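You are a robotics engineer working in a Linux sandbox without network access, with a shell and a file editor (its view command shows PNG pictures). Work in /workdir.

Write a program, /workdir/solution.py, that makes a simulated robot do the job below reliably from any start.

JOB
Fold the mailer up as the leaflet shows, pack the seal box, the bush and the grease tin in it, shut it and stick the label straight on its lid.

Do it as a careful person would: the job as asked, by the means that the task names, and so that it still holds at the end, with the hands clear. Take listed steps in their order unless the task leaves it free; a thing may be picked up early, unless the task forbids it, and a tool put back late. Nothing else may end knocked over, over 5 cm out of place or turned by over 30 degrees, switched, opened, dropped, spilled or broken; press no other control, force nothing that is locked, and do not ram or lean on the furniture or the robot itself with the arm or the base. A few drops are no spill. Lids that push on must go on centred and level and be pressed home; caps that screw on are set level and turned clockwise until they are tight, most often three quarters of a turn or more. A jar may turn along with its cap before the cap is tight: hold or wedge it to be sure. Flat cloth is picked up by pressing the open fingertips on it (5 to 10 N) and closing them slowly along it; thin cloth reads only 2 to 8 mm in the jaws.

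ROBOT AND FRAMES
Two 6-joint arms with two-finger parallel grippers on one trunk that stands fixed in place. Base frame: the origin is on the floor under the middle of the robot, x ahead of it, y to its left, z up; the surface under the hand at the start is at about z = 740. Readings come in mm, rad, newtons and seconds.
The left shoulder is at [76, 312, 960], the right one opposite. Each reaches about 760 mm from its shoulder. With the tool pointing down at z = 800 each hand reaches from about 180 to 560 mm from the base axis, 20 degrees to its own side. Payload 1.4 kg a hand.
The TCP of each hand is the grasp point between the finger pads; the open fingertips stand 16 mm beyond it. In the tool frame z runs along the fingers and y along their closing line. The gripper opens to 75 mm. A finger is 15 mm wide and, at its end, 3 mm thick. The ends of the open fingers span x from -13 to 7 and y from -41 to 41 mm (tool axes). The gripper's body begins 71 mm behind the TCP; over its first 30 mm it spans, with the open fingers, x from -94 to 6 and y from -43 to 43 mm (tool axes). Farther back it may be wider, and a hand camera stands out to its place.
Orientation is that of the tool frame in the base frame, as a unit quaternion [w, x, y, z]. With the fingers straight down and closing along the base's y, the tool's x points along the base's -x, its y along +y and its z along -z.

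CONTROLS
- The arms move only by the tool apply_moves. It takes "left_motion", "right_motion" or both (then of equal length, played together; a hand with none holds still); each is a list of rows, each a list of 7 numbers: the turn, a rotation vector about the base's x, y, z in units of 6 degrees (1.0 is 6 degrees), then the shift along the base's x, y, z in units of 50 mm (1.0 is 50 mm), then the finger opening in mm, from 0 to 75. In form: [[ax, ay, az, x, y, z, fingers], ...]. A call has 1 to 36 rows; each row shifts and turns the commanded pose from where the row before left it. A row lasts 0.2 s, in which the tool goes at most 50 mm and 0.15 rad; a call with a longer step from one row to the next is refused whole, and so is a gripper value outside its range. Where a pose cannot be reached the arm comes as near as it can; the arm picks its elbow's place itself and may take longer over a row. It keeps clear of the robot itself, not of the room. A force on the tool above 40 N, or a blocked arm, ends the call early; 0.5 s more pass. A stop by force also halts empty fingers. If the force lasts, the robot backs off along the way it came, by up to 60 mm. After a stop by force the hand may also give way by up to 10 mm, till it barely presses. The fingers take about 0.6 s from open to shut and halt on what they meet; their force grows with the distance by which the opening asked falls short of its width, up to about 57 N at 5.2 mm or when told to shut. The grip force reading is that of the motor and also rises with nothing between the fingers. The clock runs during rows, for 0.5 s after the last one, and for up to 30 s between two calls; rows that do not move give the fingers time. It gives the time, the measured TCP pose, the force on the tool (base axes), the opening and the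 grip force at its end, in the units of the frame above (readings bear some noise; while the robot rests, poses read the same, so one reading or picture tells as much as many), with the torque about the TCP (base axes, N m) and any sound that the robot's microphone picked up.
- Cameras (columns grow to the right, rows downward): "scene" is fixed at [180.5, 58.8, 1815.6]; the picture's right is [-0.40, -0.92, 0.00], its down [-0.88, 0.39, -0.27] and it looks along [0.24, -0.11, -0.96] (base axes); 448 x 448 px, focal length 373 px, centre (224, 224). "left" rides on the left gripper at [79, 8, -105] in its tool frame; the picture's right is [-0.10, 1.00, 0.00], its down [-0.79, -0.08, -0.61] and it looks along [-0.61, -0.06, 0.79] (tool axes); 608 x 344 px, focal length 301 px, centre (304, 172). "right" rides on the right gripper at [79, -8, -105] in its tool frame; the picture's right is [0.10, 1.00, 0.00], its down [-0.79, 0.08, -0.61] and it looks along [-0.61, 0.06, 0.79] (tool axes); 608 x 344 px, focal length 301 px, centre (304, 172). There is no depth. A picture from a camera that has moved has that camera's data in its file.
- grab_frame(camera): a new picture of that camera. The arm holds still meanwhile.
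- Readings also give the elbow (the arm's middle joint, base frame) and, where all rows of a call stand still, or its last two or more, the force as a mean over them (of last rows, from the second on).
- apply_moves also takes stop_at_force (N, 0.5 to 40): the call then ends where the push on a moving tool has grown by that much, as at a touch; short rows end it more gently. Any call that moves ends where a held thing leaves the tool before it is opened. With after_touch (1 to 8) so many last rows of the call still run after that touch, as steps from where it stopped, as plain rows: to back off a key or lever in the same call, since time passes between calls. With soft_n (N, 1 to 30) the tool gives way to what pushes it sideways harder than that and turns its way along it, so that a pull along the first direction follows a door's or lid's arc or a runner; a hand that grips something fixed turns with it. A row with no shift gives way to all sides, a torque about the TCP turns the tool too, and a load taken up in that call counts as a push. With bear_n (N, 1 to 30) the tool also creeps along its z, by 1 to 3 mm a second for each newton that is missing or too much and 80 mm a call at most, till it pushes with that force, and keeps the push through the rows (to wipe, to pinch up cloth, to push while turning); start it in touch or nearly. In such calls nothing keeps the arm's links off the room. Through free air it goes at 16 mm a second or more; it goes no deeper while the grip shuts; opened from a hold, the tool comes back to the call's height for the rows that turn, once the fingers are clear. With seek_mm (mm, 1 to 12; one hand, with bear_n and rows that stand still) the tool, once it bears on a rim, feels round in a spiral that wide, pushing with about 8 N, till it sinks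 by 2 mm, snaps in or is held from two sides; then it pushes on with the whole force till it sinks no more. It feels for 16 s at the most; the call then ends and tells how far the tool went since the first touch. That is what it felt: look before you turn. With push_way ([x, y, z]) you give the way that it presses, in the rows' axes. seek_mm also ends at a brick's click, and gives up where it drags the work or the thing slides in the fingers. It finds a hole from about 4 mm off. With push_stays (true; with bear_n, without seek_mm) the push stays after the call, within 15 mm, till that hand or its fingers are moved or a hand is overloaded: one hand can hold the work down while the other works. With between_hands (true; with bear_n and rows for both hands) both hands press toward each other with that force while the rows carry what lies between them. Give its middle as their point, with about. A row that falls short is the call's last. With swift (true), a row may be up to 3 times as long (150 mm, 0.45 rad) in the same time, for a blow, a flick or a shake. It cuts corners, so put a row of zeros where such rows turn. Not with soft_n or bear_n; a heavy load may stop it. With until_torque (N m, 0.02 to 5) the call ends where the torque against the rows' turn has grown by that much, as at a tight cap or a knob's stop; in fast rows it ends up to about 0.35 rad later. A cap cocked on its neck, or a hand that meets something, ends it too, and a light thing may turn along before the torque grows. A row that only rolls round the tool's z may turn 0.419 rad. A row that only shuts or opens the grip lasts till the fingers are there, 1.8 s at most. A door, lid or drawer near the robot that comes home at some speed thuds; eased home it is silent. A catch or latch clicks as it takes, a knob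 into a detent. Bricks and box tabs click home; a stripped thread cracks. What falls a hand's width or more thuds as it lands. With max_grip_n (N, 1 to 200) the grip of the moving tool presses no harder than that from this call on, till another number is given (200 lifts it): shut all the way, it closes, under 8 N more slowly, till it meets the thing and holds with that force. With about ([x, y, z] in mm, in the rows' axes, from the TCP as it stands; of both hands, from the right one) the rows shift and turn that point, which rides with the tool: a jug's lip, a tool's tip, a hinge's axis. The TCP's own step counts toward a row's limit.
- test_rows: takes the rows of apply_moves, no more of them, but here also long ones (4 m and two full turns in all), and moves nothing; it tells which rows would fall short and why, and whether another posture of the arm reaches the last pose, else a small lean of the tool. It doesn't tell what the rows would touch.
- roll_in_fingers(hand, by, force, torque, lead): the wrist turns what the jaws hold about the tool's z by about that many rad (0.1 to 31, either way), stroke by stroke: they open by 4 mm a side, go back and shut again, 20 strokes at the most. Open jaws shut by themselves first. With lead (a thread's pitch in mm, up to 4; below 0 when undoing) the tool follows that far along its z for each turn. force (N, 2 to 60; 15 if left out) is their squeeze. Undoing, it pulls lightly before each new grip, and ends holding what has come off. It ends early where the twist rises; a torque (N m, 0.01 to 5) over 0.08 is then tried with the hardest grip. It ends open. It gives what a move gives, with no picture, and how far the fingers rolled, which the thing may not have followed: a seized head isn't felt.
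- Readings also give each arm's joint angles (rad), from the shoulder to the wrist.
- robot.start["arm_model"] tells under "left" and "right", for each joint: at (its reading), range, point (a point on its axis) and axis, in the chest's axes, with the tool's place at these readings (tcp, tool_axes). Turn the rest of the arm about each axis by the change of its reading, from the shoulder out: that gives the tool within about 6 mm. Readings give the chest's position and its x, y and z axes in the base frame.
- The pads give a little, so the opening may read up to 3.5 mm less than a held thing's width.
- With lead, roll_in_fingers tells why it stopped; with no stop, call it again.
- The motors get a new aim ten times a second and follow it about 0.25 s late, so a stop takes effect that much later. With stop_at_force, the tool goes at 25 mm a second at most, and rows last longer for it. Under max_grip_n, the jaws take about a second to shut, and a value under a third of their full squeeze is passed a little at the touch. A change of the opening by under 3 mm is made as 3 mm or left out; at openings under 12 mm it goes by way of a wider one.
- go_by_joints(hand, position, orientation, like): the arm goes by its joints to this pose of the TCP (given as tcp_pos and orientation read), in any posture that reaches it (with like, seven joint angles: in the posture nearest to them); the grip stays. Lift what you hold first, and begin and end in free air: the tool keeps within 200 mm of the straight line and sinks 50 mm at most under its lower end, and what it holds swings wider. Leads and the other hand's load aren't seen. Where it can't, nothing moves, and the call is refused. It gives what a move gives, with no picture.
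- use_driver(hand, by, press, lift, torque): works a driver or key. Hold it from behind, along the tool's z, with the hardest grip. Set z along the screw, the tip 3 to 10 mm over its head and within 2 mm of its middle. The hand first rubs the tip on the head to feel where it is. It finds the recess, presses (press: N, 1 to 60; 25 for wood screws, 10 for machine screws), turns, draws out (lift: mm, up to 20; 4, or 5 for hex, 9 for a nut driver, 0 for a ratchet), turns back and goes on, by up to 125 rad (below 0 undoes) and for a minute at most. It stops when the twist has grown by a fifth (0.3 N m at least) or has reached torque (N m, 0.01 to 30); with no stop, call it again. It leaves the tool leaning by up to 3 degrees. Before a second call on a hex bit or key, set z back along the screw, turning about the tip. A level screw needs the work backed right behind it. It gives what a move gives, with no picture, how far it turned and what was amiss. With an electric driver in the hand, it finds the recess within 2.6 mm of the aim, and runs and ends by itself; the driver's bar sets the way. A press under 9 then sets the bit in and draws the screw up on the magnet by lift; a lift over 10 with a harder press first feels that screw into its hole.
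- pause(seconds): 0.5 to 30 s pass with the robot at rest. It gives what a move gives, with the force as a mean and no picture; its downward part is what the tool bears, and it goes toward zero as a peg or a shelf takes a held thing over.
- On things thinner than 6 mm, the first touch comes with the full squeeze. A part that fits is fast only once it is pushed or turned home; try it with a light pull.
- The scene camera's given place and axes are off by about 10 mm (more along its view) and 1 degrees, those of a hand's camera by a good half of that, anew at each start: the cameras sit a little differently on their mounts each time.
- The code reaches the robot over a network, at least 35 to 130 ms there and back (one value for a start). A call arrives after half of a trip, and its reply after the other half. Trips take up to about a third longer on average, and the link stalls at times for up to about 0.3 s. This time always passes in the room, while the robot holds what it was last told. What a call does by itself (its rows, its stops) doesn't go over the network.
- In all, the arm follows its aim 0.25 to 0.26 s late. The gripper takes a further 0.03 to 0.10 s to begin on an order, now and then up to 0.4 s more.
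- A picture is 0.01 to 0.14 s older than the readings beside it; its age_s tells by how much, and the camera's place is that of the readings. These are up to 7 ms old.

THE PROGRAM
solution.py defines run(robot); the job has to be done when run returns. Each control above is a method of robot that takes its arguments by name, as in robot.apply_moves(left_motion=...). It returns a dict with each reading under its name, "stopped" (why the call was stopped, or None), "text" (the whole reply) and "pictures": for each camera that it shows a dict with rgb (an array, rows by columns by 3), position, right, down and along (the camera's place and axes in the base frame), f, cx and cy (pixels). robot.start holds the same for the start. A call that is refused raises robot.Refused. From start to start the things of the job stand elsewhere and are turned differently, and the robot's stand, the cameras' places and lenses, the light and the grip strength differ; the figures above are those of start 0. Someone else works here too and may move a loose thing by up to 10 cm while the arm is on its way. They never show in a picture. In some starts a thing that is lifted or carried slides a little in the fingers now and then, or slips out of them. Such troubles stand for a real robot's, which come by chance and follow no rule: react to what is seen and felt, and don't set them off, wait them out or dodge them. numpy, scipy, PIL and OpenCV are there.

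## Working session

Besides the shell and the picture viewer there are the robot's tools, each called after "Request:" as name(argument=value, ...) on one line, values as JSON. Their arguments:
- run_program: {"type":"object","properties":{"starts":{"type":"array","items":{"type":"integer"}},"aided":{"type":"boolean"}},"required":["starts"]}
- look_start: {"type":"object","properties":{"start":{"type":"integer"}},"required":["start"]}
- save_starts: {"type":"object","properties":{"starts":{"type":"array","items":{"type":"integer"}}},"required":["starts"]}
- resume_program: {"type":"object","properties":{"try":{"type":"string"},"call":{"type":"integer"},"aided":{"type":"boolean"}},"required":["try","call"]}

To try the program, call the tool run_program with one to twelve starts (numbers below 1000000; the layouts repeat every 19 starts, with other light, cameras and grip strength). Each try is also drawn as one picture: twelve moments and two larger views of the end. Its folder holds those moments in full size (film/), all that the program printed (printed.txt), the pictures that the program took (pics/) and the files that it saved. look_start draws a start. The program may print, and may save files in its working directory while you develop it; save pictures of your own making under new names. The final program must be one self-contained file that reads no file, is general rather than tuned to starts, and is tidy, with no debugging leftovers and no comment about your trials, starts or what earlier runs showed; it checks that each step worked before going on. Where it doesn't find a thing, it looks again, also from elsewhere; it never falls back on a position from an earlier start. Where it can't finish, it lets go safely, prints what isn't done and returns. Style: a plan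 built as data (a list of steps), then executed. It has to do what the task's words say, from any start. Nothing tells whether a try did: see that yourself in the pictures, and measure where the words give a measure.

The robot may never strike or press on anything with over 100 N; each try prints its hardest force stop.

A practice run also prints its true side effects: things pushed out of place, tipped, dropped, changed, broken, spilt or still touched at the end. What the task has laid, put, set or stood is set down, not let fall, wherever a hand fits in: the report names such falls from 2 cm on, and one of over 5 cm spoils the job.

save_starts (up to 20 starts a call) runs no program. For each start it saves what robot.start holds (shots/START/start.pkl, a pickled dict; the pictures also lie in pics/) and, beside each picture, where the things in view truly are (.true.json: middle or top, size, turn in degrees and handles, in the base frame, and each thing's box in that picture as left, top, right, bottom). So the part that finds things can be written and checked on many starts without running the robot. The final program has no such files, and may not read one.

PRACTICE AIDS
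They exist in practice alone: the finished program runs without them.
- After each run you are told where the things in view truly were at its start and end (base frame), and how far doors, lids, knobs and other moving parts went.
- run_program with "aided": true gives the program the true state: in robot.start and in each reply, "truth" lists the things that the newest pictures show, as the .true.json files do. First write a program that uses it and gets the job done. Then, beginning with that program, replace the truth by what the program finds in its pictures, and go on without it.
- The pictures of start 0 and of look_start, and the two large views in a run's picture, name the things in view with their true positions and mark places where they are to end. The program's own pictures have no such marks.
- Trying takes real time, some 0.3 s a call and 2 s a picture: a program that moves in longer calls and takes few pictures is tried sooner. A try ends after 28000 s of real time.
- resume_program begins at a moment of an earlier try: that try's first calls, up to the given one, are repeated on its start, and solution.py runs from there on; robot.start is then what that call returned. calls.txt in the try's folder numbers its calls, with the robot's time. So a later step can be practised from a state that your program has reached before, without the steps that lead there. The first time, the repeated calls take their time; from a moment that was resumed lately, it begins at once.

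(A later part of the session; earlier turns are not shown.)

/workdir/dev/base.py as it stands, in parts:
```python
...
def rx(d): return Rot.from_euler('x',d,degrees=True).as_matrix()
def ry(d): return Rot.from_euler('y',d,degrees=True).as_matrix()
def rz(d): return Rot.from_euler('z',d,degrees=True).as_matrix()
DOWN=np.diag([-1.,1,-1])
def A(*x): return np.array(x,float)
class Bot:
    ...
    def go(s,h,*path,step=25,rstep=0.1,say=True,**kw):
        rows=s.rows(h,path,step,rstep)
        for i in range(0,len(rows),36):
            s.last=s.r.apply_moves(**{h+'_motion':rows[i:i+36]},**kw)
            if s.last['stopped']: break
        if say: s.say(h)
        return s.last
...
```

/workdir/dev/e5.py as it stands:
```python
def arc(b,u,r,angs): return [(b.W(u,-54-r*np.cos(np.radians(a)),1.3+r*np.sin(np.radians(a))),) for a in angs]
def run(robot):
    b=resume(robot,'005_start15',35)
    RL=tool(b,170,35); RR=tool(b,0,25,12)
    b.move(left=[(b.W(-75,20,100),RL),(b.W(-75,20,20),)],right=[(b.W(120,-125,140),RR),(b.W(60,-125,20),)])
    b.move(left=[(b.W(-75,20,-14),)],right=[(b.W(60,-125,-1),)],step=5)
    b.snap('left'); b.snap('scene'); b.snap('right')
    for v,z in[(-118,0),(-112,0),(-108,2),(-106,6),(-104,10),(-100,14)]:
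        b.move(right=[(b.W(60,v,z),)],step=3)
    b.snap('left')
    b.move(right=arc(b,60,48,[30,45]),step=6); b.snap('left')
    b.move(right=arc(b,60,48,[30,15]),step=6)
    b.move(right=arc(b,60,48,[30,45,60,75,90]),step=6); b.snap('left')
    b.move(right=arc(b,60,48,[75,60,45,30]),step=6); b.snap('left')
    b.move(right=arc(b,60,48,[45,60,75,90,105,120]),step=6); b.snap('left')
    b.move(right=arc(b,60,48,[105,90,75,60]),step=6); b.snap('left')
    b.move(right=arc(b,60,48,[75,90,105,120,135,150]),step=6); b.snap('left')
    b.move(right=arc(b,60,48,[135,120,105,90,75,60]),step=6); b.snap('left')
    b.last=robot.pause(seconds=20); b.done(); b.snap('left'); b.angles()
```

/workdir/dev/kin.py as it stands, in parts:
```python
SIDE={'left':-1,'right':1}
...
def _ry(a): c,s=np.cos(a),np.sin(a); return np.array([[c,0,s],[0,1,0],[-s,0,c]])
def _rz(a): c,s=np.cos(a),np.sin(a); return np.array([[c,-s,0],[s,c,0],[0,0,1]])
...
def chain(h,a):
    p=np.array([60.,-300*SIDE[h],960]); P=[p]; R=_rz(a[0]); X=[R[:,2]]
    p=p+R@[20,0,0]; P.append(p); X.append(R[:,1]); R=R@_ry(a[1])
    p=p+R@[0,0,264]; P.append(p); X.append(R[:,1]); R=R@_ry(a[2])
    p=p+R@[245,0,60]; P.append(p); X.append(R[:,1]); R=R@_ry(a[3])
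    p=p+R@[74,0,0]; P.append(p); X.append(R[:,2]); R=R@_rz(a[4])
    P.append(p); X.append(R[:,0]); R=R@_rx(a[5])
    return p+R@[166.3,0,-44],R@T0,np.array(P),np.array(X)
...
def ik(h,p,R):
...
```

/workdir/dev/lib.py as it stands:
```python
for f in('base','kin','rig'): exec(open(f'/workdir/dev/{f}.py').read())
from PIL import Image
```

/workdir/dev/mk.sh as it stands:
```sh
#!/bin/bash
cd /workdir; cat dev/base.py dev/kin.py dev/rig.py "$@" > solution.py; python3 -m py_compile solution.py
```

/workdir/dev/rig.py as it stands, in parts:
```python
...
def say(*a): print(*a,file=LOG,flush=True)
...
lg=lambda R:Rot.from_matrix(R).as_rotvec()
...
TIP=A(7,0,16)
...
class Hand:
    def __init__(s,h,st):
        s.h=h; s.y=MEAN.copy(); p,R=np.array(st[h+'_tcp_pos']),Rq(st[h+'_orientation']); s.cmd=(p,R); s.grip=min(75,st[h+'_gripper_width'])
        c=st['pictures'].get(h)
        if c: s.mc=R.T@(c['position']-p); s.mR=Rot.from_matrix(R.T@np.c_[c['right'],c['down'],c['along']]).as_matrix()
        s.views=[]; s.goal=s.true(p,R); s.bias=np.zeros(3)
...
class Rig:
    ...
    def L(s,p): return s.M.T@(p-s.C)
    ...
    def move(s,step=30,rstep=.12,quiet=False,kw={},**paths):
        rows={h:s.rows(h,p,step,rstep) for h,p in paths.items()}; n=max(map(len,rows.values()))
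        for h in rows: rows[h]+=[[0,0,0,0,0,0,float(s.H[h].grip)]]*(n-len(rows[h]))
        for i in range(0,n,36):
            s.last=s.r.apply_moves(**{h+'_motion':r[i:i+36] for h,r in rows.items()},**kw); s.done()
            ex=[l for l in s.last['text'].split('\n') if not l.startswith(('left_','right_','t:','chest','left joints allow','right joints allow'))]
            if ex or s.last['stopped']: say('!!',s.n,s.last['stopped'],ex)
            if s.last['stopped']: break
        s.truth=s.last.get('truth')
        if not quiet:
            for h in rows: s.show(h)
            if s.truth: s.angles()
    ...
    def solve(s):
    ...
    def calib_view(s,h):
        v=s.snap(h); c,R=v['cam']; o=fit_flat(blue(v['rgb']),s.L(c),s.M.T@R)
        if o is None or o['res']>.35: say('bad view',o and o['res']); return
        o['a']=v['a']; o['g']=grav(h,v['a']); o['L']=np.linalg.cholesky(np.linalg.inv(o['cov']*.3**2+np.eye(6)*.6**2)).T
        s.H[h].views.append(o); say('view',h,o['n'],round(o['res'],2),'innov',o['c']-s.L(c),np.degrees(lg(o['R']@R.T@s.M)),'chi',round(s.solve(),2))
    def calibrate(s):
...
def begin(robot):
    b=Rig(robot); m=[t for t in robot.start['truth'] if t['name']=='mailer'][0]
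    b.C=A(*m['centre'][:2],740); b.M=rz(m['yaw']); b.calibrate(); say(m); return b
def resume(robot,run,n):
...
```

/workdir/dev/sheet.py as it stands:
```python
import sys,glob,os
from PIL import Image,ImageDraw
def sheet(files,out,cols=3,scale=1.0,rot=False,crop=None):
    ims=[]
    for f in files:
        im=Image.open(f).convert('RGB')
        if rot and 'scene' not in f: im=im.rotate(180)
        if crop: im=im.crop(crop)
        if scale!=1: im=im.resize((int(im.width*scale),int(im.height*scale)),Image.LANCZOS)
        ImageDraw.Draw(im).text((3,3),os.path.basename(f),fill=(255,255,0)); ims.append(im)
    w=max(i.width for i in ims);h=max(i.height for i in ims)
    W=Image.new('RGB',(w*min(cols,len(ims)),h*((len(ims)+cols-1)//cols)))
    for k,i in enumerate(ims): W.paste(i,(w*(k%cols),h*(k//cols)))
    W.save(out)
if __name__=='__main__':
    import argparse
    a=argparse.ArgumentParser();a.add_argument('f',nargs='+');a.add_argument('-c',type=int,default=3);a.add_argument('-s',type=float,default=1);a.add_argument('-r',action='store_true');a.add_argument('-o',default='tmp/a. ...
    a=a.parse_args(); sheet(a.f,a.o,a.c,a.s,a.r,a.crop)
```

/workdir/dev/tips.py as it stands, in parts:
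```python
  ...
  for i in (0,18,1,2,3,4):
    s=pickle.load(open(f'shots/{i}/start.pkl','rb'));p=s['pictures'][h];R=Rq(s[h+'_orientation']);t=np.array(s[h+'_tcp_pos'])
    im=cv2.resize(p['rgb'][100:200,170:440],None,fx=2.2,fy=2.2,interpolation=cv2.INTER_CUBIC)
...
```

Request:
resume_program(try="005_start15", call=35, aided=true)

```text
start 15: the program ran to its end; ended at 105 s after 29 calls; force stops 0; side effects: none; picture: runs/007_start15/film.png
truly, at the start (base frame, mm): mailer middle [341.0, 0.0, 741.0], turned -103.0 degrees; seal box middle [256.0, 249.0, 748.0], turned 165.0 degrees; mailer inside top [345.0, 0.0, 743.0], turned -103.0 degrees; bush middle [334.0, 325.0, 749.0], turned -108.0 degrees; grease tin middle [504.0, 176.0, 749.0], turned 29.0 degrees; label middle [420.0, -254.0, 815.0], turned -114.0 degrees; mailer right front ear middle [236.0, -90.0, 741.0], turned to -0.0 degrees (shut 90.0, open 0.0); mailer front wall middle [260.0, 19.0, 741.0], turned to 0.0 degrees (shut 90.0, open 0.0); mailer left inner wall middle [382.0, 182.0, 741.0], turned to 0.0 degrees (shut 90.0, open 0.0); mailer right outer wall middle [315.0, -117.0, 741.0], turned to -0.0 degrees (shut 90.0, open 0.0); mailer right wall top middle [307.0, -149.0, 741.0], turned to 0.0 degrees (shut 90.0, open 0.0); mailer left wall top middle [375.0, 150.0, 741.0], turned to 0.0 degrees (shut 90.0, open 0.0); mailer right inner wall middle [300.0, -181.0, 741.0], turned to 0.0 degrees (shut 90.0, open 0.0); mailer left outer wall middle [367.0, 118.0, 741.0], turned to -0.0 degrees (shut 90.0, open 0.0); mailer right back ear middle [397.0, -126.0, 741.0], turned to 0.0 degrees (shut 90.0, open 0.0); mailer back wall middle [423.0, -18.0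, 741.0], turned to -0.0 degrees (shut 90.0, open 0.0)
truly, at the end (base frame, mm): mailer middle [341.0, 0.0, 741.0], turned -103.0 degrees; seal box middle [256.0, 249.0, 748.0], turned 165.0 degrees; mailer inside top [345.0, 0.0, 743.0], turned -103.0 degrees; bush middle [334.0, 325.0, 749.0], turned -108.0 degrees; grease tin middle [504.0, 176.0, 749.0], turned 29.0 degrees; label middle [420.0, -254.0, 815.0], turned -114.0 degrees; mailer left outer wall middle [367.0, 118.0, 741.0], turned to -0.0 degrees (shut 90.0, open 0.0); mailer right front ear middle [236.0, -90.0, 741.0], turned to -0.0 degrees (shut 90.0, open 0.0); mailer left wall top middle [375.0, 150.0, 741.0], turned to 0.0 degrees (shut 90.0, open 0.0); mailer left back ear middle [446.0, 91.0, 741.0], turned to 0.0 degrees (shut 90.0, open 0.0); mailer front wall middle [260.0, 19.0, 741.0], turned to 0.0 degrees (shut 90.0, open 0.0); mailer left inner wall middle [382.0, 182.0, 741.0], turned to 0.0 degrees (shut 90.0, open 0.0); mailer right outer wall middle [315.0, -117.0, 741.0], turned to -0.0 degrees (shut 90.0, open 0.0); mailer left front ear middle [285.0, 127.0, 741.0], turned to -0.0 degrees (shut 90.0, open 0.0); mailer right wall top middle [307.0, -149.0, 741.0], turned to 0.0 degrees (shut 90.0, open 0.0); mailer back wall middle [423.0, -18.0, 741.0], turned to -0.0 degrees (shut 90.0, open 0.0)
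truly, parts that move: mailer right front ear turns from 90 (shut) to 0 (open) degrees: -0 at the start, -0 to -0 on the way, -0 at the end; mailer front wall turns from 90 (shut) to 0 (open) degrees: 0 at the start, 0 to 0 on the way, 0 at the end; mailer left inner wall turns from 90 (shut) to 0 (open) degrees: 0 at the start, 0 to 0 on the way, 0 at the end; mailer right outer wall turns from 90 (shut) to 0 (open) degrees: -0 at the start, -0 to -0 on the way, -0 at the end; mailer right wall top turns from 90 (shut) to 0 (open) degrees: 0 at the start, 0 to 0 on the way, 0 at the end; mailer left wall top turns from 90 (shut) to 0 (open) degrees: 0 at the start, 0 to 0 on the way, 0 at the end; mailer right inner wall turns from 90 (shut) to 0 (open) degrees: 0 at the start, 0 to 0 on the way, 0 at the end; mailer left outer wall turns from 90 (shut) to 0 (open) degrees: -0 at the start, -0 to -0 on the way, -0 at the end
```

```bash
cd /workdir; R=$(ls -d runs/* | tail -1); echo $R; cat $R/log.txt | cut -c1-170; python3 dev/sheet.py -c 4 -s 0.7 -r $R/v/*.png
```

```text
runs/007_start15
!! 36 None ["right hand out of reach, approached as far as the arm can: row 16 (row 16: the arm would meet the robot's body; short by 26.0 mm and 0.0 rad)"]
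36 l t 50.2 goal [-75.  20.  20.] err [-20.  -11.7  87.3] F [-0.6 -0.9 -0.2] w 0.0
36 r t 50.2 goal [  60. -125.   20.] err [21.9  0.6 49.2] F [ 0.1  0.4 -1.1] w 0.0
   truth 36 [([5.4, 1.5, 1.1], -103.0, 0)] {}
!! 37 None ["right hand out of reach, approached as far as the arm can: row 1 (row 1: the arm would meet the robot's body; short by 4.0 mm and 0.0 rad)"]
37 l t 51.0 goal [-75.  20. -14.] err [-20.8 -10.8 117.9] F [ 0.6  1.  -0.1] w 0.0
37 r t 51.0 goal [  60. -125.   -1.] err [22.1  0.9 69.5] F [0.4 0.6 0.4] w 0.0
   truth 37 [([5.4, 1.5, 1.1], -103.0, 0)] {}
41 r t 52.5 goal [  60. -118.    0.] err [22.7 -1.1 67.5] F [ 0.2 -0.1  0.7] w 0.0
   truth 41 [([5.4, 1.5, 1.1], -103.0, 0)] {}
42 r t 53.4 goal [  60. -112.    0.] err [24.6  0.3 67.1] F [0.1 0.4 0.4] w 0.0
   truth 42 [([5.4, 1.5, 1.1], -103.0, 0)] {}
43 r t 54.4 goal [  60. -108.    2.] err [24.7  0.5 66.2] F [ 1.3 -0.9 -0.6] w 0.0
   truth 43 [([5.4, 1.5, 1.1], -103.0, 0)] {}
44 r t 55.4 goal [  60. -106.    6.] err [25.4  0.8 65. ] F [-0.2 -0.1 -2. ] w 0.0
   truth 44 [([5.4, 1.5, 1.1], -103.0, 0)] {}
45 r t 56.4 goal [  60. -104.   10.] err [24.7  0.2 64.8] F [-0.1 -0.1 -1. ] w 0.0
   truth 45 [([5.4, 1.5, 1.1], -103.0, 0)] {}
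46 r t 57.4 goal [  60. -100.   14.] err [25.7  0.5 65.9] F [ 0.4 -0.4 -0.6] w 0.0
   truth 46 [([5.4, 1.5, 1.1], -103.0, 0)] {}
48 r t 59.3 goal [ 60.  -87.9  35.2] err [26.2  1.2 65.5] F [ 0.8 -0.8 -0.3] w 0.0
   truth 48 [([5.4, 1.5, 1.1], -103.0, 0)] {}
50 r t 61.4 goal [  60.  -100.4   13.7] err [23.7  1.3 68.3] F [0.3 0.5 1.1] w 0.0
   truth 50 [([5.4, 1.5, 1.1], -103.0, 0)] {}
51 r t 65.0 goal [ 60.  -54.   49.3] err [23.5  0.8 68. ] F [ 1.   0.6 -1. ] w 0.0
   truth 51 [([5.4, 1.5, 1.1], -103.0, 0)] {}
53 r t 68.1 goal [ 60.  -95.6  25.3] err [22.8  0.7 69.8] F [0.6 0.1 1.2] w 0.0
   truth 53 [([5.4, 1.5, 1.1], -103.0, 0)] {}
55 r t 72.4 goal [ 60.  -30.   42.9] err [26.1 -0.6 67.5] F [ 1.3 -2.2 -0.3] w 0.0
   truth 55 [([5.4, 1.5, 1.1], -103.0, 0)] {}
57 r t 75.5 goal [ 60.  -78.   42.9] err [24.4  0.7 65.7] F [-0.6  0.5  0.1] w 0.0
   truth 57 [([5.4, 1.5, 1.1], -103.0, 0)] {}
59 r t 79.8 goal [ 60.  -12.4  25.3] err [23.6  0.1 69.9] F [0.3 0.2 0.1] w 0.0
   truth 59 [([5.4, 1.5, 1.1], -103.0, 0)] {}
61 r t 84.1 goal [ 60.  -78.   42.9] err [23.2  0.4 66.7] F [-0.2 -0.1 -0.1] w 0.0
   truth 61 [([5.4, 1.5, 1.1], -103.0, 0)] {}
   truth 64 [([5.4, 1.5, 1.1], -103.0, 0)] {}
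```

View /workdir/tmp/a.png

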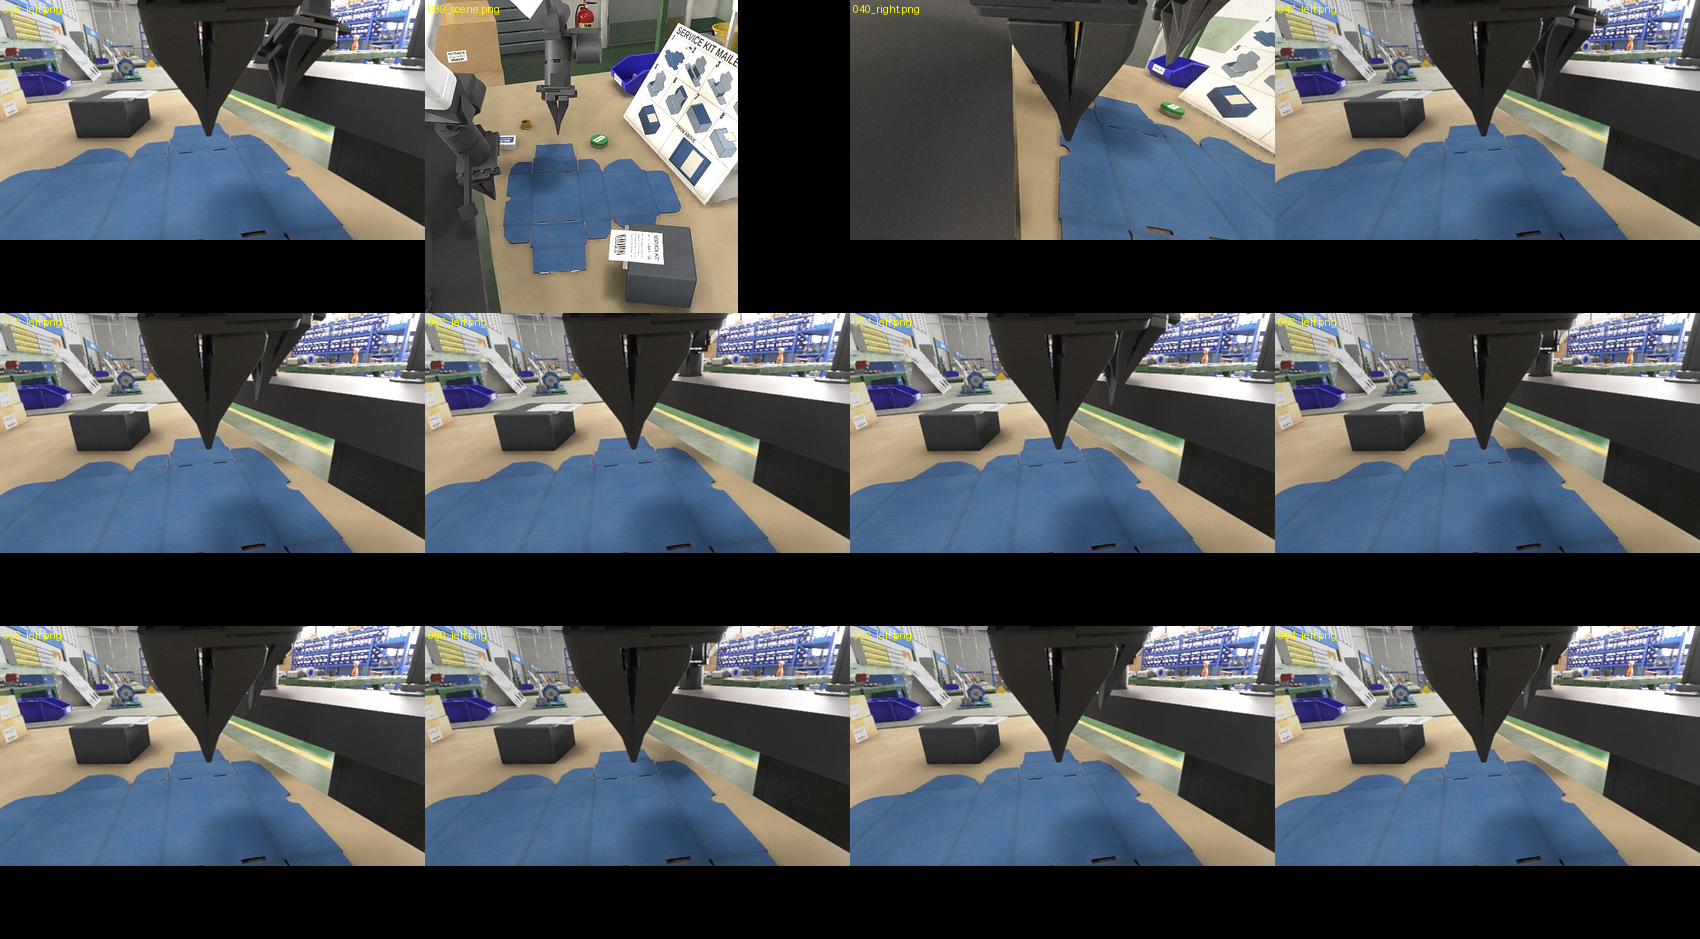

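```bash
cd /workdir; cat > dev/e6.py <<'EOF'
def run(robot):
    b=Bot(robot); rng=np.random.default_rng(1); out=[]
    park={h:(A(330,-330*SIDE[h],900),DOWN,0) for h in SIDE}
    for h in SIDE: b.go(h,park[h],step=45,say=False)
    def row(p,R,P,Q,g): return [*map(float,np.r_[np.degrees(lg(Q@R.T))/6,(P-p)/50]),g]
    def rnd(h,p):
        g=SIDE[h]
        while 1:
            R=rz(rng.uniform(-180,180))@ry(rng.uniform(-30,65))@rx(rng.uniform(-35,35))@DOWN
            a,m=ik(h,p-R@TIP,R)
            if m>.15: return R
    for k in range(700):
        g={h:float(rng.choice([0,75])) for h in SIDE}
        if k<250:
            h=['left','right'][k%2]; p=A(340,-SIDE[h]*rng.uniform(-60,330),rng.uniform(740,860)); R=rnd(h,p)
            path={h:[(p+A(-6*i,0,0)-R@TIP,R) for i in range(35)]}
        else:
            c=A(rng.uniform(330,450),rng.uniform(-60,60),rng.uniform(760,830)); d=A(rng.uniform(-50,50),0,rng.uniform(-30,30)); path={}
            for h in SIDE:
                p=c+d*SIDE[h]; 
                R=rnd(h,p); path[h]=[(p+A(0,-SIDE[h]*(150-4.5*i),0)-R@TIP,R) for i in range(35)]
        rows={}
        for h,P in path.items():
            P=[b.cmd[h]]+P; rows[h+'_motion']=[row(*x,*y,g[h]) for x,y in zip(P,P[1:])]
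        try: t=robot.test_rows(**rows)['text']
        except robot.Refused as e: t='REFUSED '+str(e)
        out.append((path,g,t))
    pickle.dump(out,open('tests.pkl','wb'))
EOF
dev/mk.sh dev/e6.py
```

```text
(no output)
```

Request:
run_program(starts=[15], aided=true)

```text
start 15: the program ran to its end; ended at 63 s after 702 calls; force stops 0; side effects: none; picture: runs/008_start15/film.png
truly, at the start (base frame, mm): mailer middle [341.0, 0.0, 741.0], turned -103.0 degrees; seal box middle [256.0, 249.0, 748.0], turned 165.0 degrees; mailer inside top [345.0, 0.0, 743.0], turned -103.0 degrees; bush middle [334.0, 325.0, 749.0], turned -108.0 degrees; grease tin middle [504.0, 176.0, 749.0], turned 29.0 degrees; label middle [420.0, -254.0, 815.0], turned -114.0 degrees; mailer right front ear middle [236.0, -90.0, 741.0], turned to -0.0 degrees (shut 90.0, open 0.0); mailer front wall middle [260.0, 19.0, 741.0], turned to 0.0 degrees (shut 90.0, open 0.0); mailer left inner wall middle [382.0, 182.0, 741.0], turned to 0.0 degrees (shut 90.0, open 0.0); mailer right outer wall middle [315.0, -117.0, 741.0], turned to -0.0 degrees (shut 90.0, open 0.0); mailer right wall top middle [307.0, -149.0, 741.0], turned to 0.0 degrees (shut 90.0, open 0.0); mailer left wall top middle [375.0, 150.0, 741.0], turned to 0.0 degrees (shut 90.0, open 0.0); mailer right inner wall middle [300.0, -181.0, 741.0], turned to 0.0 degrees (shut 90.0, open 0.0); mailer left outer wall middle [367.0, 118.0, 741.0], turned to -0.0 degrees (shut 90.0, open 0.0); mailer right back ear middle [397.0, -126.0, 741.0], turned to 0.0 degrees (shut 90.0, open 0.0); mailer back wall middle [423.0, -18.0, 741.0], turned to -0.0 degrees (shut 90.0, open 0.0)
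truly, at the end (base frame, mm): mailer middle [341.0, 0.0, 741.0], turned -103.0 degrees; seal box middle [256.0, 249.0, 748.0], turned 165.0 degrees; mailer inside top [345.0, 0.0, 743.0], turned -103.0 degrees; bush middle [334.0, 325.0, 749.0], turned -108.0 degrees; grease tin middle [504.0, 176.0, 749.0], turned 29.0 degrees; label middle [420.0, -254.0, 815.0], turned -114.0 degrees; label feeder middle [454.0, -269.0, 777.0], turned -114.0 degrees; mailer right inner wall middle [300.0, -181.0, 741.0], turned to 0.0 degrees (shut 90.0, open 0.0); mailer left inner wall middle [382.0, 182.0, 741.0], turned to 0.0 degrees (shut 90.0, open 0.0); mailer left wall top middle [375.0, 150.0, 741.0], turned to 0.0 degrees (shut 90.0, open 0.0); mailer right wall top middle [307.0, -149.0, 741.0], turned to 0.0 degrees (shut 90.0, open 0.0); mailer left front ear middle [285.0, 127.0, 741.0], turned to -0.0 degrees (shut 90.0, open 0.0); mailer left outer wall middle [367.0, 118.0, 741.0], turned to -0.0 degrees (shut 90.0, open 0.0); mailer right outer wall middle [315.0, -117.0, 741.0], turned to -0.0 degrees (shut 90.0, open 0.0); mailer right back ear middle [397.0, -126.0, 741.0], turned to 0.0 degrees (shut 90.0, open 0.0); mailer right lid wing middle [481.0, -135.0, 741.0], turned to 0.0 degrees (shut 90.0, open 0.0)
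truly, parts that move: mailer right front ear turns from 90 (shut) to 0 (open) degrees: -0 at the start, -0 to -0 on the way, -0 at the end; mailer front wall turns from 90 (shut) to 0 (open) degrees: 0 at the start, 0 to 0 on the way, 0 at the end; mailer left inner wall turns from 90 (shut) to 0 (open) degrees: 0 at the start, 0 to 0 on the way, 0 at the end; mailer right outer wall turns from 90 (shut) to 0 (open) degrees: -0 at the start, -0 to -0 on the way, -0 at the end; mailer right wall top turns from 90 (shut) to 0 (open) degrees: 0 at the start, 0 to 0 on the way, 0 at the end; mailer left wall top turns from 90 (shut) to 0 (open) degrees: 0 at the start, 0 to 0 on the way, 0 at the end; mailer right inner wall turns from 90 (shut) to 0 (open) degrees: 0 at the start, 0 to 0 on the way, 0 at the end; mailer left outer wall turns from 90 (shut) to 0 (open) degrees: -0 at the start, -0 to -0 on the way, -0 at the end
```

```bash
cd /workdir; R=$(ls -d runs/* | tail -1); echo $R; python3 -c "
import pickle
T=pickle.load(open('$R/tests.pkl','rb'))
for i in (0,1,2,3,300,301,302,303): print(i,T[i][2][:700])"
```

```text
runs/008_start15
0 left hand would fall short: row 18, 19, 20, 21, 22, 23, 24, 25, 26, 27, 28, 29, 30, 31, 32, 33, 34, 35 (row 18: the arm would meet the robot's body; short by 6.0 mm and 0.0 rad; no clear posture reaches the last pose from here)
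1 right hand would fall short: row 28, 29, 30, 31, 32, 33, 34, 35 (row 28: the arm would meet the robot's body; short by 5.0 mm and 0.0 rad; no clear posture reaches the last pose from here)
2 left hand would fall short: row 20, 21, 22, 23, 24, 25, 26, 27, 28, 29, 30, 31, 32, 33, 34, 35 (row 20: the arm would meet the robot's body; short by 6.0 mm and 0.0 rad; no clear posture reaches the last pose from here)
3 right hand would fall short: row 17, 18, 19, 20, 21, 22, 23, 24, 25, 26, 27, 28, 29, 30, 31, 32, 33, 34, 35 (row 17: the arm would meet the robot's body; short by 5.0 mm and 0.0 rad; no clear posture reaches the last pose from here)
300 left hand would fall short: row 1 (row 1: the arm would meet the other arm; short by 48.0 mm and 0.75 rad; another posture of the arm reaches the last pose)
right hand would fall short: row 1 (row 1: the arm would meet the other arm; short by 57.0 mm and 0.716 rad; another posture of the arm reaches the last pose)
301 every row is in reach
302 every row is in reach
303 every row is in reach
```

```bash
cd /workdir; cat > dev/colfit.py <<'EOF'
exec(open('/workdir/dev/lib.py').read())
import re
T=pickle.load(open('runs/008_start15/tests.pkl','rb'))
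S=[]
for path,g,t in T:
    m=re.findall(r'(\w+) hand would fall short: row ([\d, ]+) \(row (\d+): ([^;]*); short by ([\d.]+)',t)
    if not m: 
        if 'every' in t: S.append((path,g,34,'clear'))
        continue
    r=min(int(x[2]) for x in m); why=[x[3] for x in m if int(x[2])==r][0]
    if r<=2: continue
    k='body' if 'body' in why else 'arm' if 'other' in why else 'clear'
    S.append((path,g,r-1.5 if k!='clear' else r-2,k))
import collections;print(collections.Counter((len(s[0]),s[3]) for s in S))
D=[]
for path,g,r,k in S:
    d={}
    for h,P in path.items():
        p=(P[int(r)][0]+P[int(np.ceil(r))][0])/2;R=P[0][1];a,m=ik(h,p,R);_,_,J,X=chain(h,a)
        R3=np.c_[np.cross(X[3],X[4]),X[3],X[4]];R2=_rz(a[0])@_ry(a[1]+a[2]);d[h]=(p,R,J,R3,R2,g[h])
    D.append((d,k))
names=['tip','f1','f2','f3','rail','rail2','mot','W','cam','j5','j4','fa1','fa2','fa3']
x0=np.array([[0,2,8,12],[-12,4,-22,22],[-12,10,-55,25],[-50,8,-55,25],[-20,25,-85,30],[-68,25,-85,30],[-44,0,-125,38],[-44,0,-166,40],[79,0,-105,15],[74,0,40,42],[0,0,0,42],[190,0,60,38],[125,0,60,38],[60,0,50,40]],float)
def sph(x,h,d):
    p,R,J,R3,R2,g=d;L=np.r_[x[:6,:3],x[:6,:3]*[1,-1,1],x[6:9,:3]];L[:4,1]+=g/2;L[6:10,1]-=g/2
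    return np.r_[p+L@R.T,J[3]+x[9:11,:3]@R3.T,J[2]+x[11:,:3]@R2.T],np.r_[x[:6,3],x[:,3]]
def clr(y,d):
    x=y[:-3].reshape(-1,4);s={h:sph(x,h,v) for h,v in d.items()};cb=1e3
    for P,r in s.values():
        e=np.c_[P[:,0]-y[-3],np.maximum(y[-2]-P[:,2],P[:,2]-y[-1])];cb=min(cb,(np.linalg.norm(np.maximum(e,0),axis=1)+np.minimum(e.max(1),0)-r).min())
    ca=1e3
    if len(s)==2:
        (P,r),(Q,q)=s.values();ca=(np.linalg.norm(P[:,None]-Q,axis=2)-r[:,None]-q).min()
    return cb,ca
def res(y,raw=False):
    o=[]
    for d,k in D:
        cb,ca=clr(y,d);o.append(cb if k=='body' else ca if k=='arm' else min(0,cb,ca))
    return np.array(o) if raw else np.r_[o,(y-y0)*.25]
y0=np.r_[x0.ravel(),140,850,895]
s=least_squares(res,y0,loss='soft_l1',f_scale=4,max_nfev=25);y=s.x
for n,v in zip(names,y[:-3].reshape(-1,4)): print(n,v)
print(y[-3:],np.round(y[:-3].reshape(-1,4)).astype(int).tolist())
K=np.array([k for d,k in D])
for yy in(y0,y):
  e=res(yy,True)
  for k in('body','arm','clear'): print(k,np.percentile(e[K==k],[0,2,10,50,90,98,100]))
EOF
time python3 dev/colfit.py
```

```text
Counter({(2, 'clear'): 303, (1, 'body'): 241, (2, 'arm'): 76, (1, 'clear'): 5, (2, 'body'): 1})
tip [ -0.6 -15.    9.7  -2.8]
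f1 [ 22.5   4.2 -17.9  -6.3]
f2 [ 45.8  44.7 -37.6  -3.2]
f3 [-60.4  30.8 -34.9  -2.2]
rail [  2.4  25.3 -69.8   0.5]
rail2 [-68.1  20.6 -83.   11.5]
mot [ -37.3    1.1 -124.9    2.6]
W [ -46.4   -1.7 -174.1   13.5]
cam [  70.6    4.  -110.4   11. ]
j5 [ 70.7   2.7 116.   25.2]
j4 [-15.5  -5.7   7.1  19.6]
fa1 [189.9   1.2  60.2   1.9]
fa2 [130.7   1.1  76.7   4.7]
fa3 [60.5  6.6 47.3 14.2]
[177.8 839.5 861.4] [[-1, -15, 10, -3], [22, 4, -18, -6], [46, 45, -38, -3], [-60, 31, -35, -2], [2, 25, -70, 0], [-68, 21, -83, 11], [-37, 1, -125, 3], [-46, -2, -174, 13], [71, 4, -110, 11], [71, 3, 116, 25], [-16, -6, 7, 20], [190, 1, 60, 2], [131, 1, 77, 5], [60, 7, 47, 14]]
body [-41.1 -35.  -25.5   2.6  22.1  40.5  56.7]
arm [-39.5 -37.3 -29.8  -5.7  21.2  29.3  30.6]
clear [-73.9 -64.5 -53.6 -25.6   0.    0.    0. ]
body [-11.9  -7.8  -5.1  -0.4   7.1  16.9  25.7]
arm [-29.  -25.3  -7.    3.   17.3  28.7  32.2]
clear [-26.9  -9.7  -1.3   0.    0.    0.    0. ]
real	0m50.342s
user	0m52.157s
sys	0m0.088s
```

```bash
cd /workdir; cat > dev/top.py <<'EOF'
exec(open('/workdir/dev/lib.py').read())
S=0.28
y,x=np.meshgrid(np.arange(680,-680,-1/S),np.arange(900,0,-1/S))
out=[]
for i in range(19):
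    s=pickle.load(open(f'shots/{i}/start.pkl','rb'));p=s['pictures']['scene']
    d=(np.stack([x,y,0*x+740],-1)-p['position'])@np.c_[p['right'],p['down'],p['along']];z=np.maximum(d[...,2],1)
    im=cv2.remap(p['rgb'],(d[...,0]/z*p['f']+p['cx']-.5).astype('f4'),(d[...,1]/z*p['f']+p['cy']-.5).astype('f4'),cv2.INTER_LINEAR)
    for X in range(0,901,100):
        for Y in range(-600,601,100): cv2.circle(im,(int((680-Y)*S),int((900-X)*S)),2 if (X%400==0 and Y%300==0) else 1,(255,0,0),-1)
    cv2.putText(im,str(i),(5,20),0,.7,(255,255,0),2);out.append(im)
out.append(0*im)
Image.fromarray(np.vstack([np.hstack(out[i:i+5]) for i in(0,5,10,15)])).save('tmp/a.png')
s=pickle.load(open(f'shots/0/start.pkl','rb'));p=s['pictures']['scene']
for uv in[(85,403),(436,266),(290,340)]:
    d=p['along']+p['right']*(uv[0]-224)/p['f']+p['down']*(uv[1]-224)/p['f'];print(p['position']+d*(893-p['position'][2])/d[2])
EOF
python3 dev/top.py
```

```text
[154.8 414.4 893. ]
[ 100.9 -482.8  893. ]
[ 89.7 -71.7 893. ]
```

View /workdir/tmp/a.png

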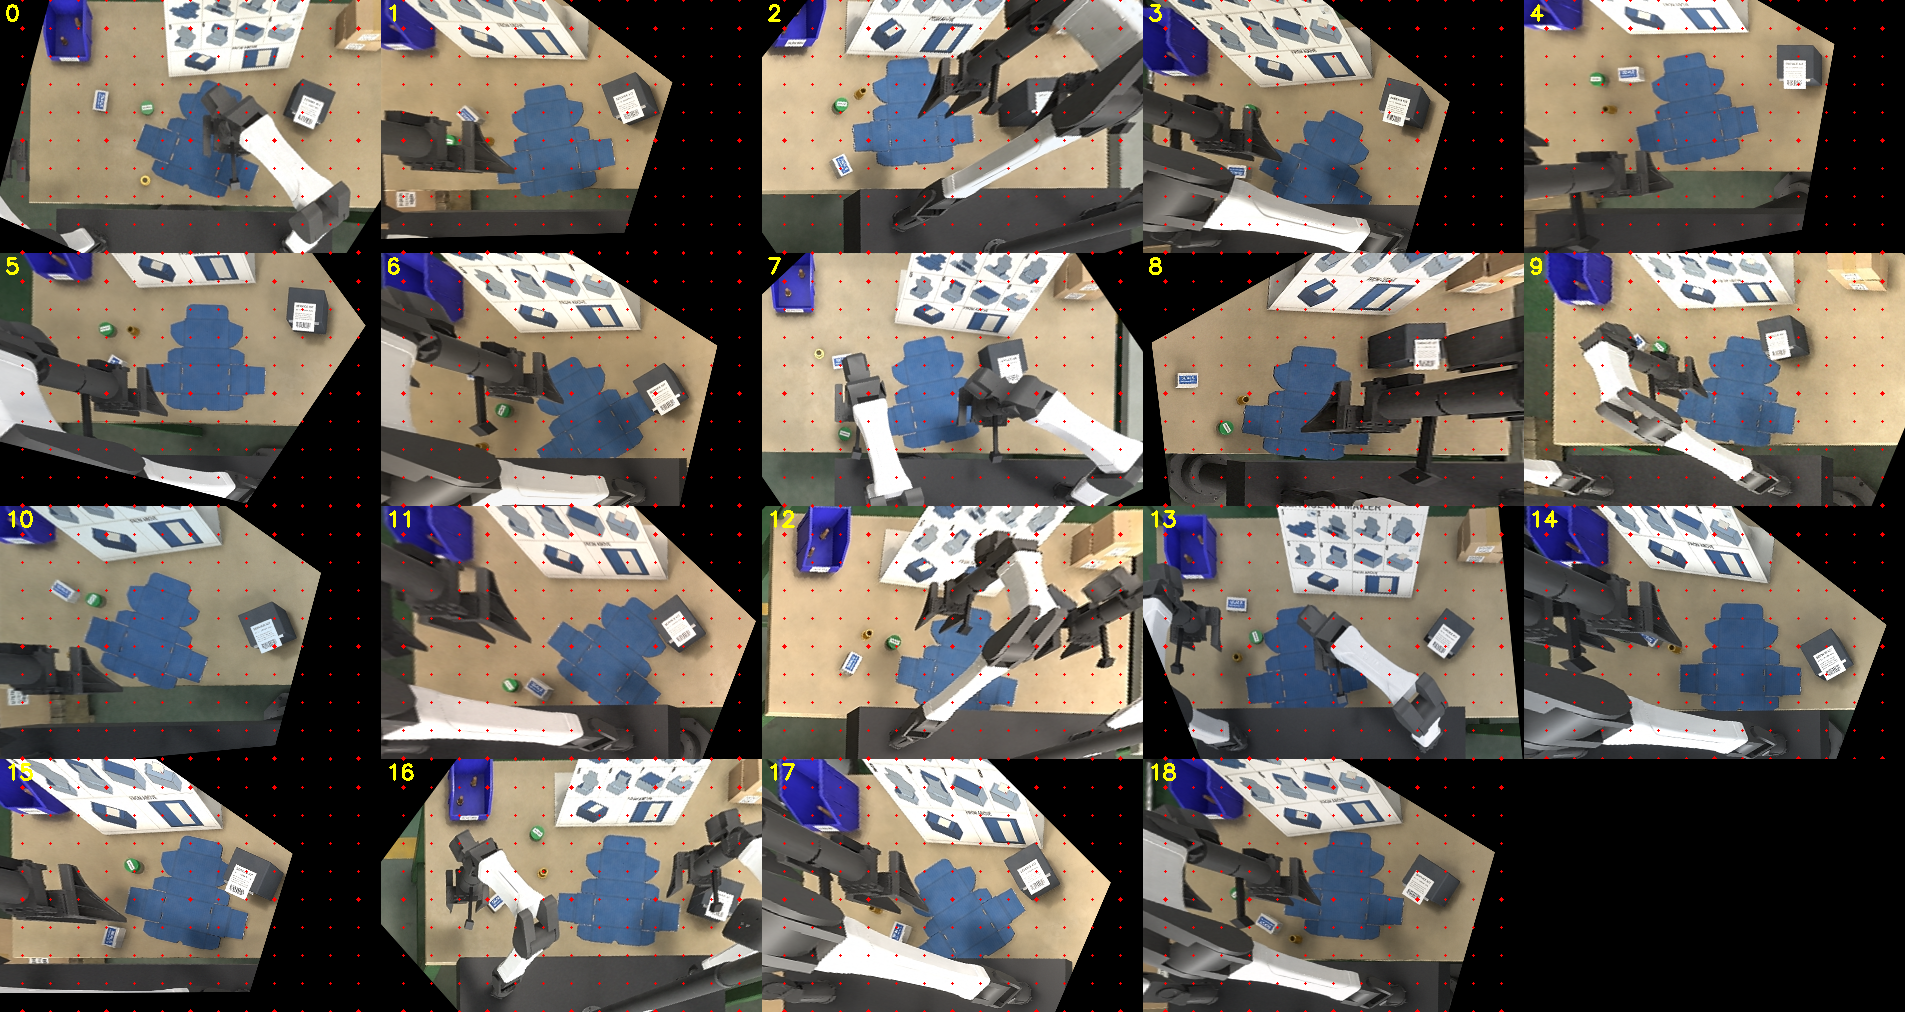

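```bash
cd /workdir; python3 - <<'EOF'
s=open('dev/rig.py').read()
s=s.replace("            if s.last['stopped']: break\n","            if s.last['stopped']: break\n            if any('out of reach' in e for e in ex): raise SystemExit\n")
s=s.replace("say('view',h,o['n'],round(o['res'],2),'innov',o['c']-s.L(c),np.degrees(lg(o['R']@R.T@s.M)),'chi',round(s.solve(),2))","s.chi=s.solve()")
s=s.replace("; say(m); return b","; say('chi',b.chi,b.n); return b")
open('dev/rig.py','w').write(s)
EOF
sed -i "s/b=resume(robot,'005_start15',35)/b=begin(robot)/" dev/e5.py; dev/mk.sh dev/e5.py
cat > dev/last.sh <<'EOF'
#!/bin/bash
cd /workdir; R=$(ls -d runs/* | tail -1); echo $R $(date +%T); cat $R/log.txt | cut -c1-190 | sed -e 's/  */ /g' | tail -n ${N:-200}; ls $R/v/*.png >/dev/null 2>&1 && python3 dev/sheet.py -c ${1:-4} -s ${2:-0.6} -r $(ls $R/v/*.png | tail -n ${3:-16})
EOF
chmod +x dev/last.sh
```

```text
(no output)
```

Request:
run_program(starts=[5], aided=true)

```text
start 5: the program crashed; ended at 17 s after 15 calls; force stops 0; side effects: none; picture: runs/009_start5/film.png
truly, at the start (base frame, mm): mailer middle [440.0, -51.0, 741.0], turned -91.0 degrees; seal box middle [476.0, 268.0, 748.0], turned -32.0 degrees; mailer inside top [444.0, -51.0, 743.0], turned -91.0 degrees; bush middle [608.0, 206.0, 749.0], turned 171.0 degrees; grease tin middle [608.0, 294.0, 749.0], turned -75.0 degrees; label middle [626.0, -426.0, 815.0], turned -94.0 degrees; mailer front wall middle [357.0, -50.0, 741.0], turned to 0.0 degrees (shut 90.0, open 0.0); mailer right front ear middle [357.0, -161.0, 741.0], turned to -0.0 degrees (shut 90.0, open 0.0); mailer left front ear middle [359.0, 61.0, 741.0], turned to -0.0 degrees (shut 90.0, open 0.0);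 mailer right outer wall middle [439.0, -171.0, 741.0], turned to -0.0 degrees (shut 90.0, open 0.0); mailer right wall top middle [438.0, -204.0, 741.0], turned to 0.0 degrees (shut 90.0, open 0.0); mailer left outer wall middle [441.0, 70.0, 741.0], turned to -0.0 degrees (shut 90.0, open 0.0); mailer right inner wall middle [438.0, -236.0, 741.0], turned to 0.0 degrees (shut 90.0, open 0.0); mailer left wall top middle [442.0, 103.0, 741.0], turned to 0.0 degrees (shut 90.0, open 0.0); mailer back wall middle [524.0, -51.0, 741.0], turned to -0.0 degrees (shut 90.0, open 0.0); mailer right back ear middle [521.0, -163.0, 741.0], turned to 0.0 degrees (shut 90.0, open 0.0)
truly, at the end (base frame, mm): mailer middle [440.0, -51.0, 741.0], turned -91.0 degrees; mailer inside top [444.0, -51.0, 743.0], turned -91.0 degrees; bush middle [608.0, 206.0, 749.0], turned 171.0 degrees; grease tin middle [608.0, 294.0, 749.0], turned -75.0 degrees; label middle [626.0, -426.0, 815.0], turned -94.0 degrees; mailer back wall middle [524.0, -51.0, 741.0], turned to -0.0 degrees (shut 90.0, open 0.0); mailer left outer wall middle [441.0, 70.0, 741.0], turned to -0.0 degrees (shut 90.0, open 0.0); mailer front wall middle [357.0, -50.0, 741.0], turned to 0.0 degrees (shut 90.0, open 0.0); mailer left back ear middle [523.0, 60.0, 741.0], turned to 0.0 degrees (shut 90.0, open 0.0); mailer left wall top middle [442.0, 103.0, 741.0], turned to 0.0 degrees (shut 90.0, open 0.0); mailer left front ear middle [359.0, 61.0, 741.0], turned to -0.0 degrees (shut 90.0, open 0.0); mailer right outer wall middle [439.0, -171.0, 741.0], turned to -0.0 degrees (shut 90.0, open 0.0); mailer right back ear middle [521.0, -163.0, 741.0], turned to 0.0 degrees (shut 90.0, open 0.0); mailer lid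 middle [606.0, -52.0, 741.0], turned to -0.0 degrees (shut 90.0, open 0.0); mailer left inner wall middle [442.0, 135.0, 741.0], turned to 0.0 degrees (shut 90.0, open 0.0); mailer right front ear middle [357.0, -161.0, 741.0], turned to -0.0 degrees (shut 90.0, open 0.0)
truly, parts that move: mailer front wall turns from 90 (shut) to 0 (open) degrees: 0 at the start, 0 to 0 on the way, 0 at the end; mailer right front ear turns from 90 (shut) to 0 (open) degrees: -0 at the start, -0 to -0 on the way, -0 at the end; mailer left front ear turns from 90 (shut) to 0 (open) degrees: -0 at the start, -0 to -0 on the way, -0 at the end; mailer right outer wall turns from 90 (shut) to 0 (open) degrees: -0 at the start, -0 to -0 on the way, -0 at the end; mailer right wall top turns from 90 (shut) to 0 (open) degrees: 0 at the start, 0 to 0 on the way, 0 at the end; mailer left outer wall turns from 90 (shut) to 0 (open) degrees: -0 at the start, -0 to -0 on the way, -0 at the end; mailer right inner wall turns from 90 (shut) to 0 (open) degrees: 0 at the start, 0 to 0 on the way, 0 at the end; mailer left wall top turns from 90 (shut) to 0 (open) degrees: 0 at the start, 0 to 0 on the way, 0 at the end
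Traceback (most recent call last):
  File "solution.py", line 244, in run
    b=begin(robot)
  File "solution.py", line 234, in begin
    b.C=A(*m['centre'][:2],740); b.M=rz(m['yaw']); b.calibrate(); say('chi',b.chi,b.n); return b
                                                   ~~~~~~~~~~~^^
  File "solution.py", line 228, in calibrate
    s.move(**{h:[(t,R,0),(None,)]},step=45,rstep=.14,quiet=True); s.calib_view(h)
    ~~~~~~^^^^^^^^^^^^^^^^^^^^^^^^^^^^^^^^^^^^^^^^^^^^^^^^^^^^^^
  File "solution.py", line 185, in move
    rows={h:s.rows(h,p,step,rstep) for h,p in paths.items()}; n=max(map(len,rows.values()))
            ~~~~~~^^^^^^^^^^^^^^^^
  File "solution.py", line 180, in rows
    if margin(h,a)<0.02: raise RuntimeError(f'{h} out of reach {T} {np.degrees(a)}')
                         ^^^^^^^^^^^^^^^^^^^^^^^^^^^^^^^^^^^^^^^^^^^^^^^^^^^^^^^^^^^
RuntimeError: right out of reach [407.3 -83.2 808.3] [ 22.5  65.5 -54.8  87.4  22.6  61.1]
```

```bash
cd /workdir; dev/last.sh 4 0.6 12
```

```text
runs/009_start5 16:51:24
```

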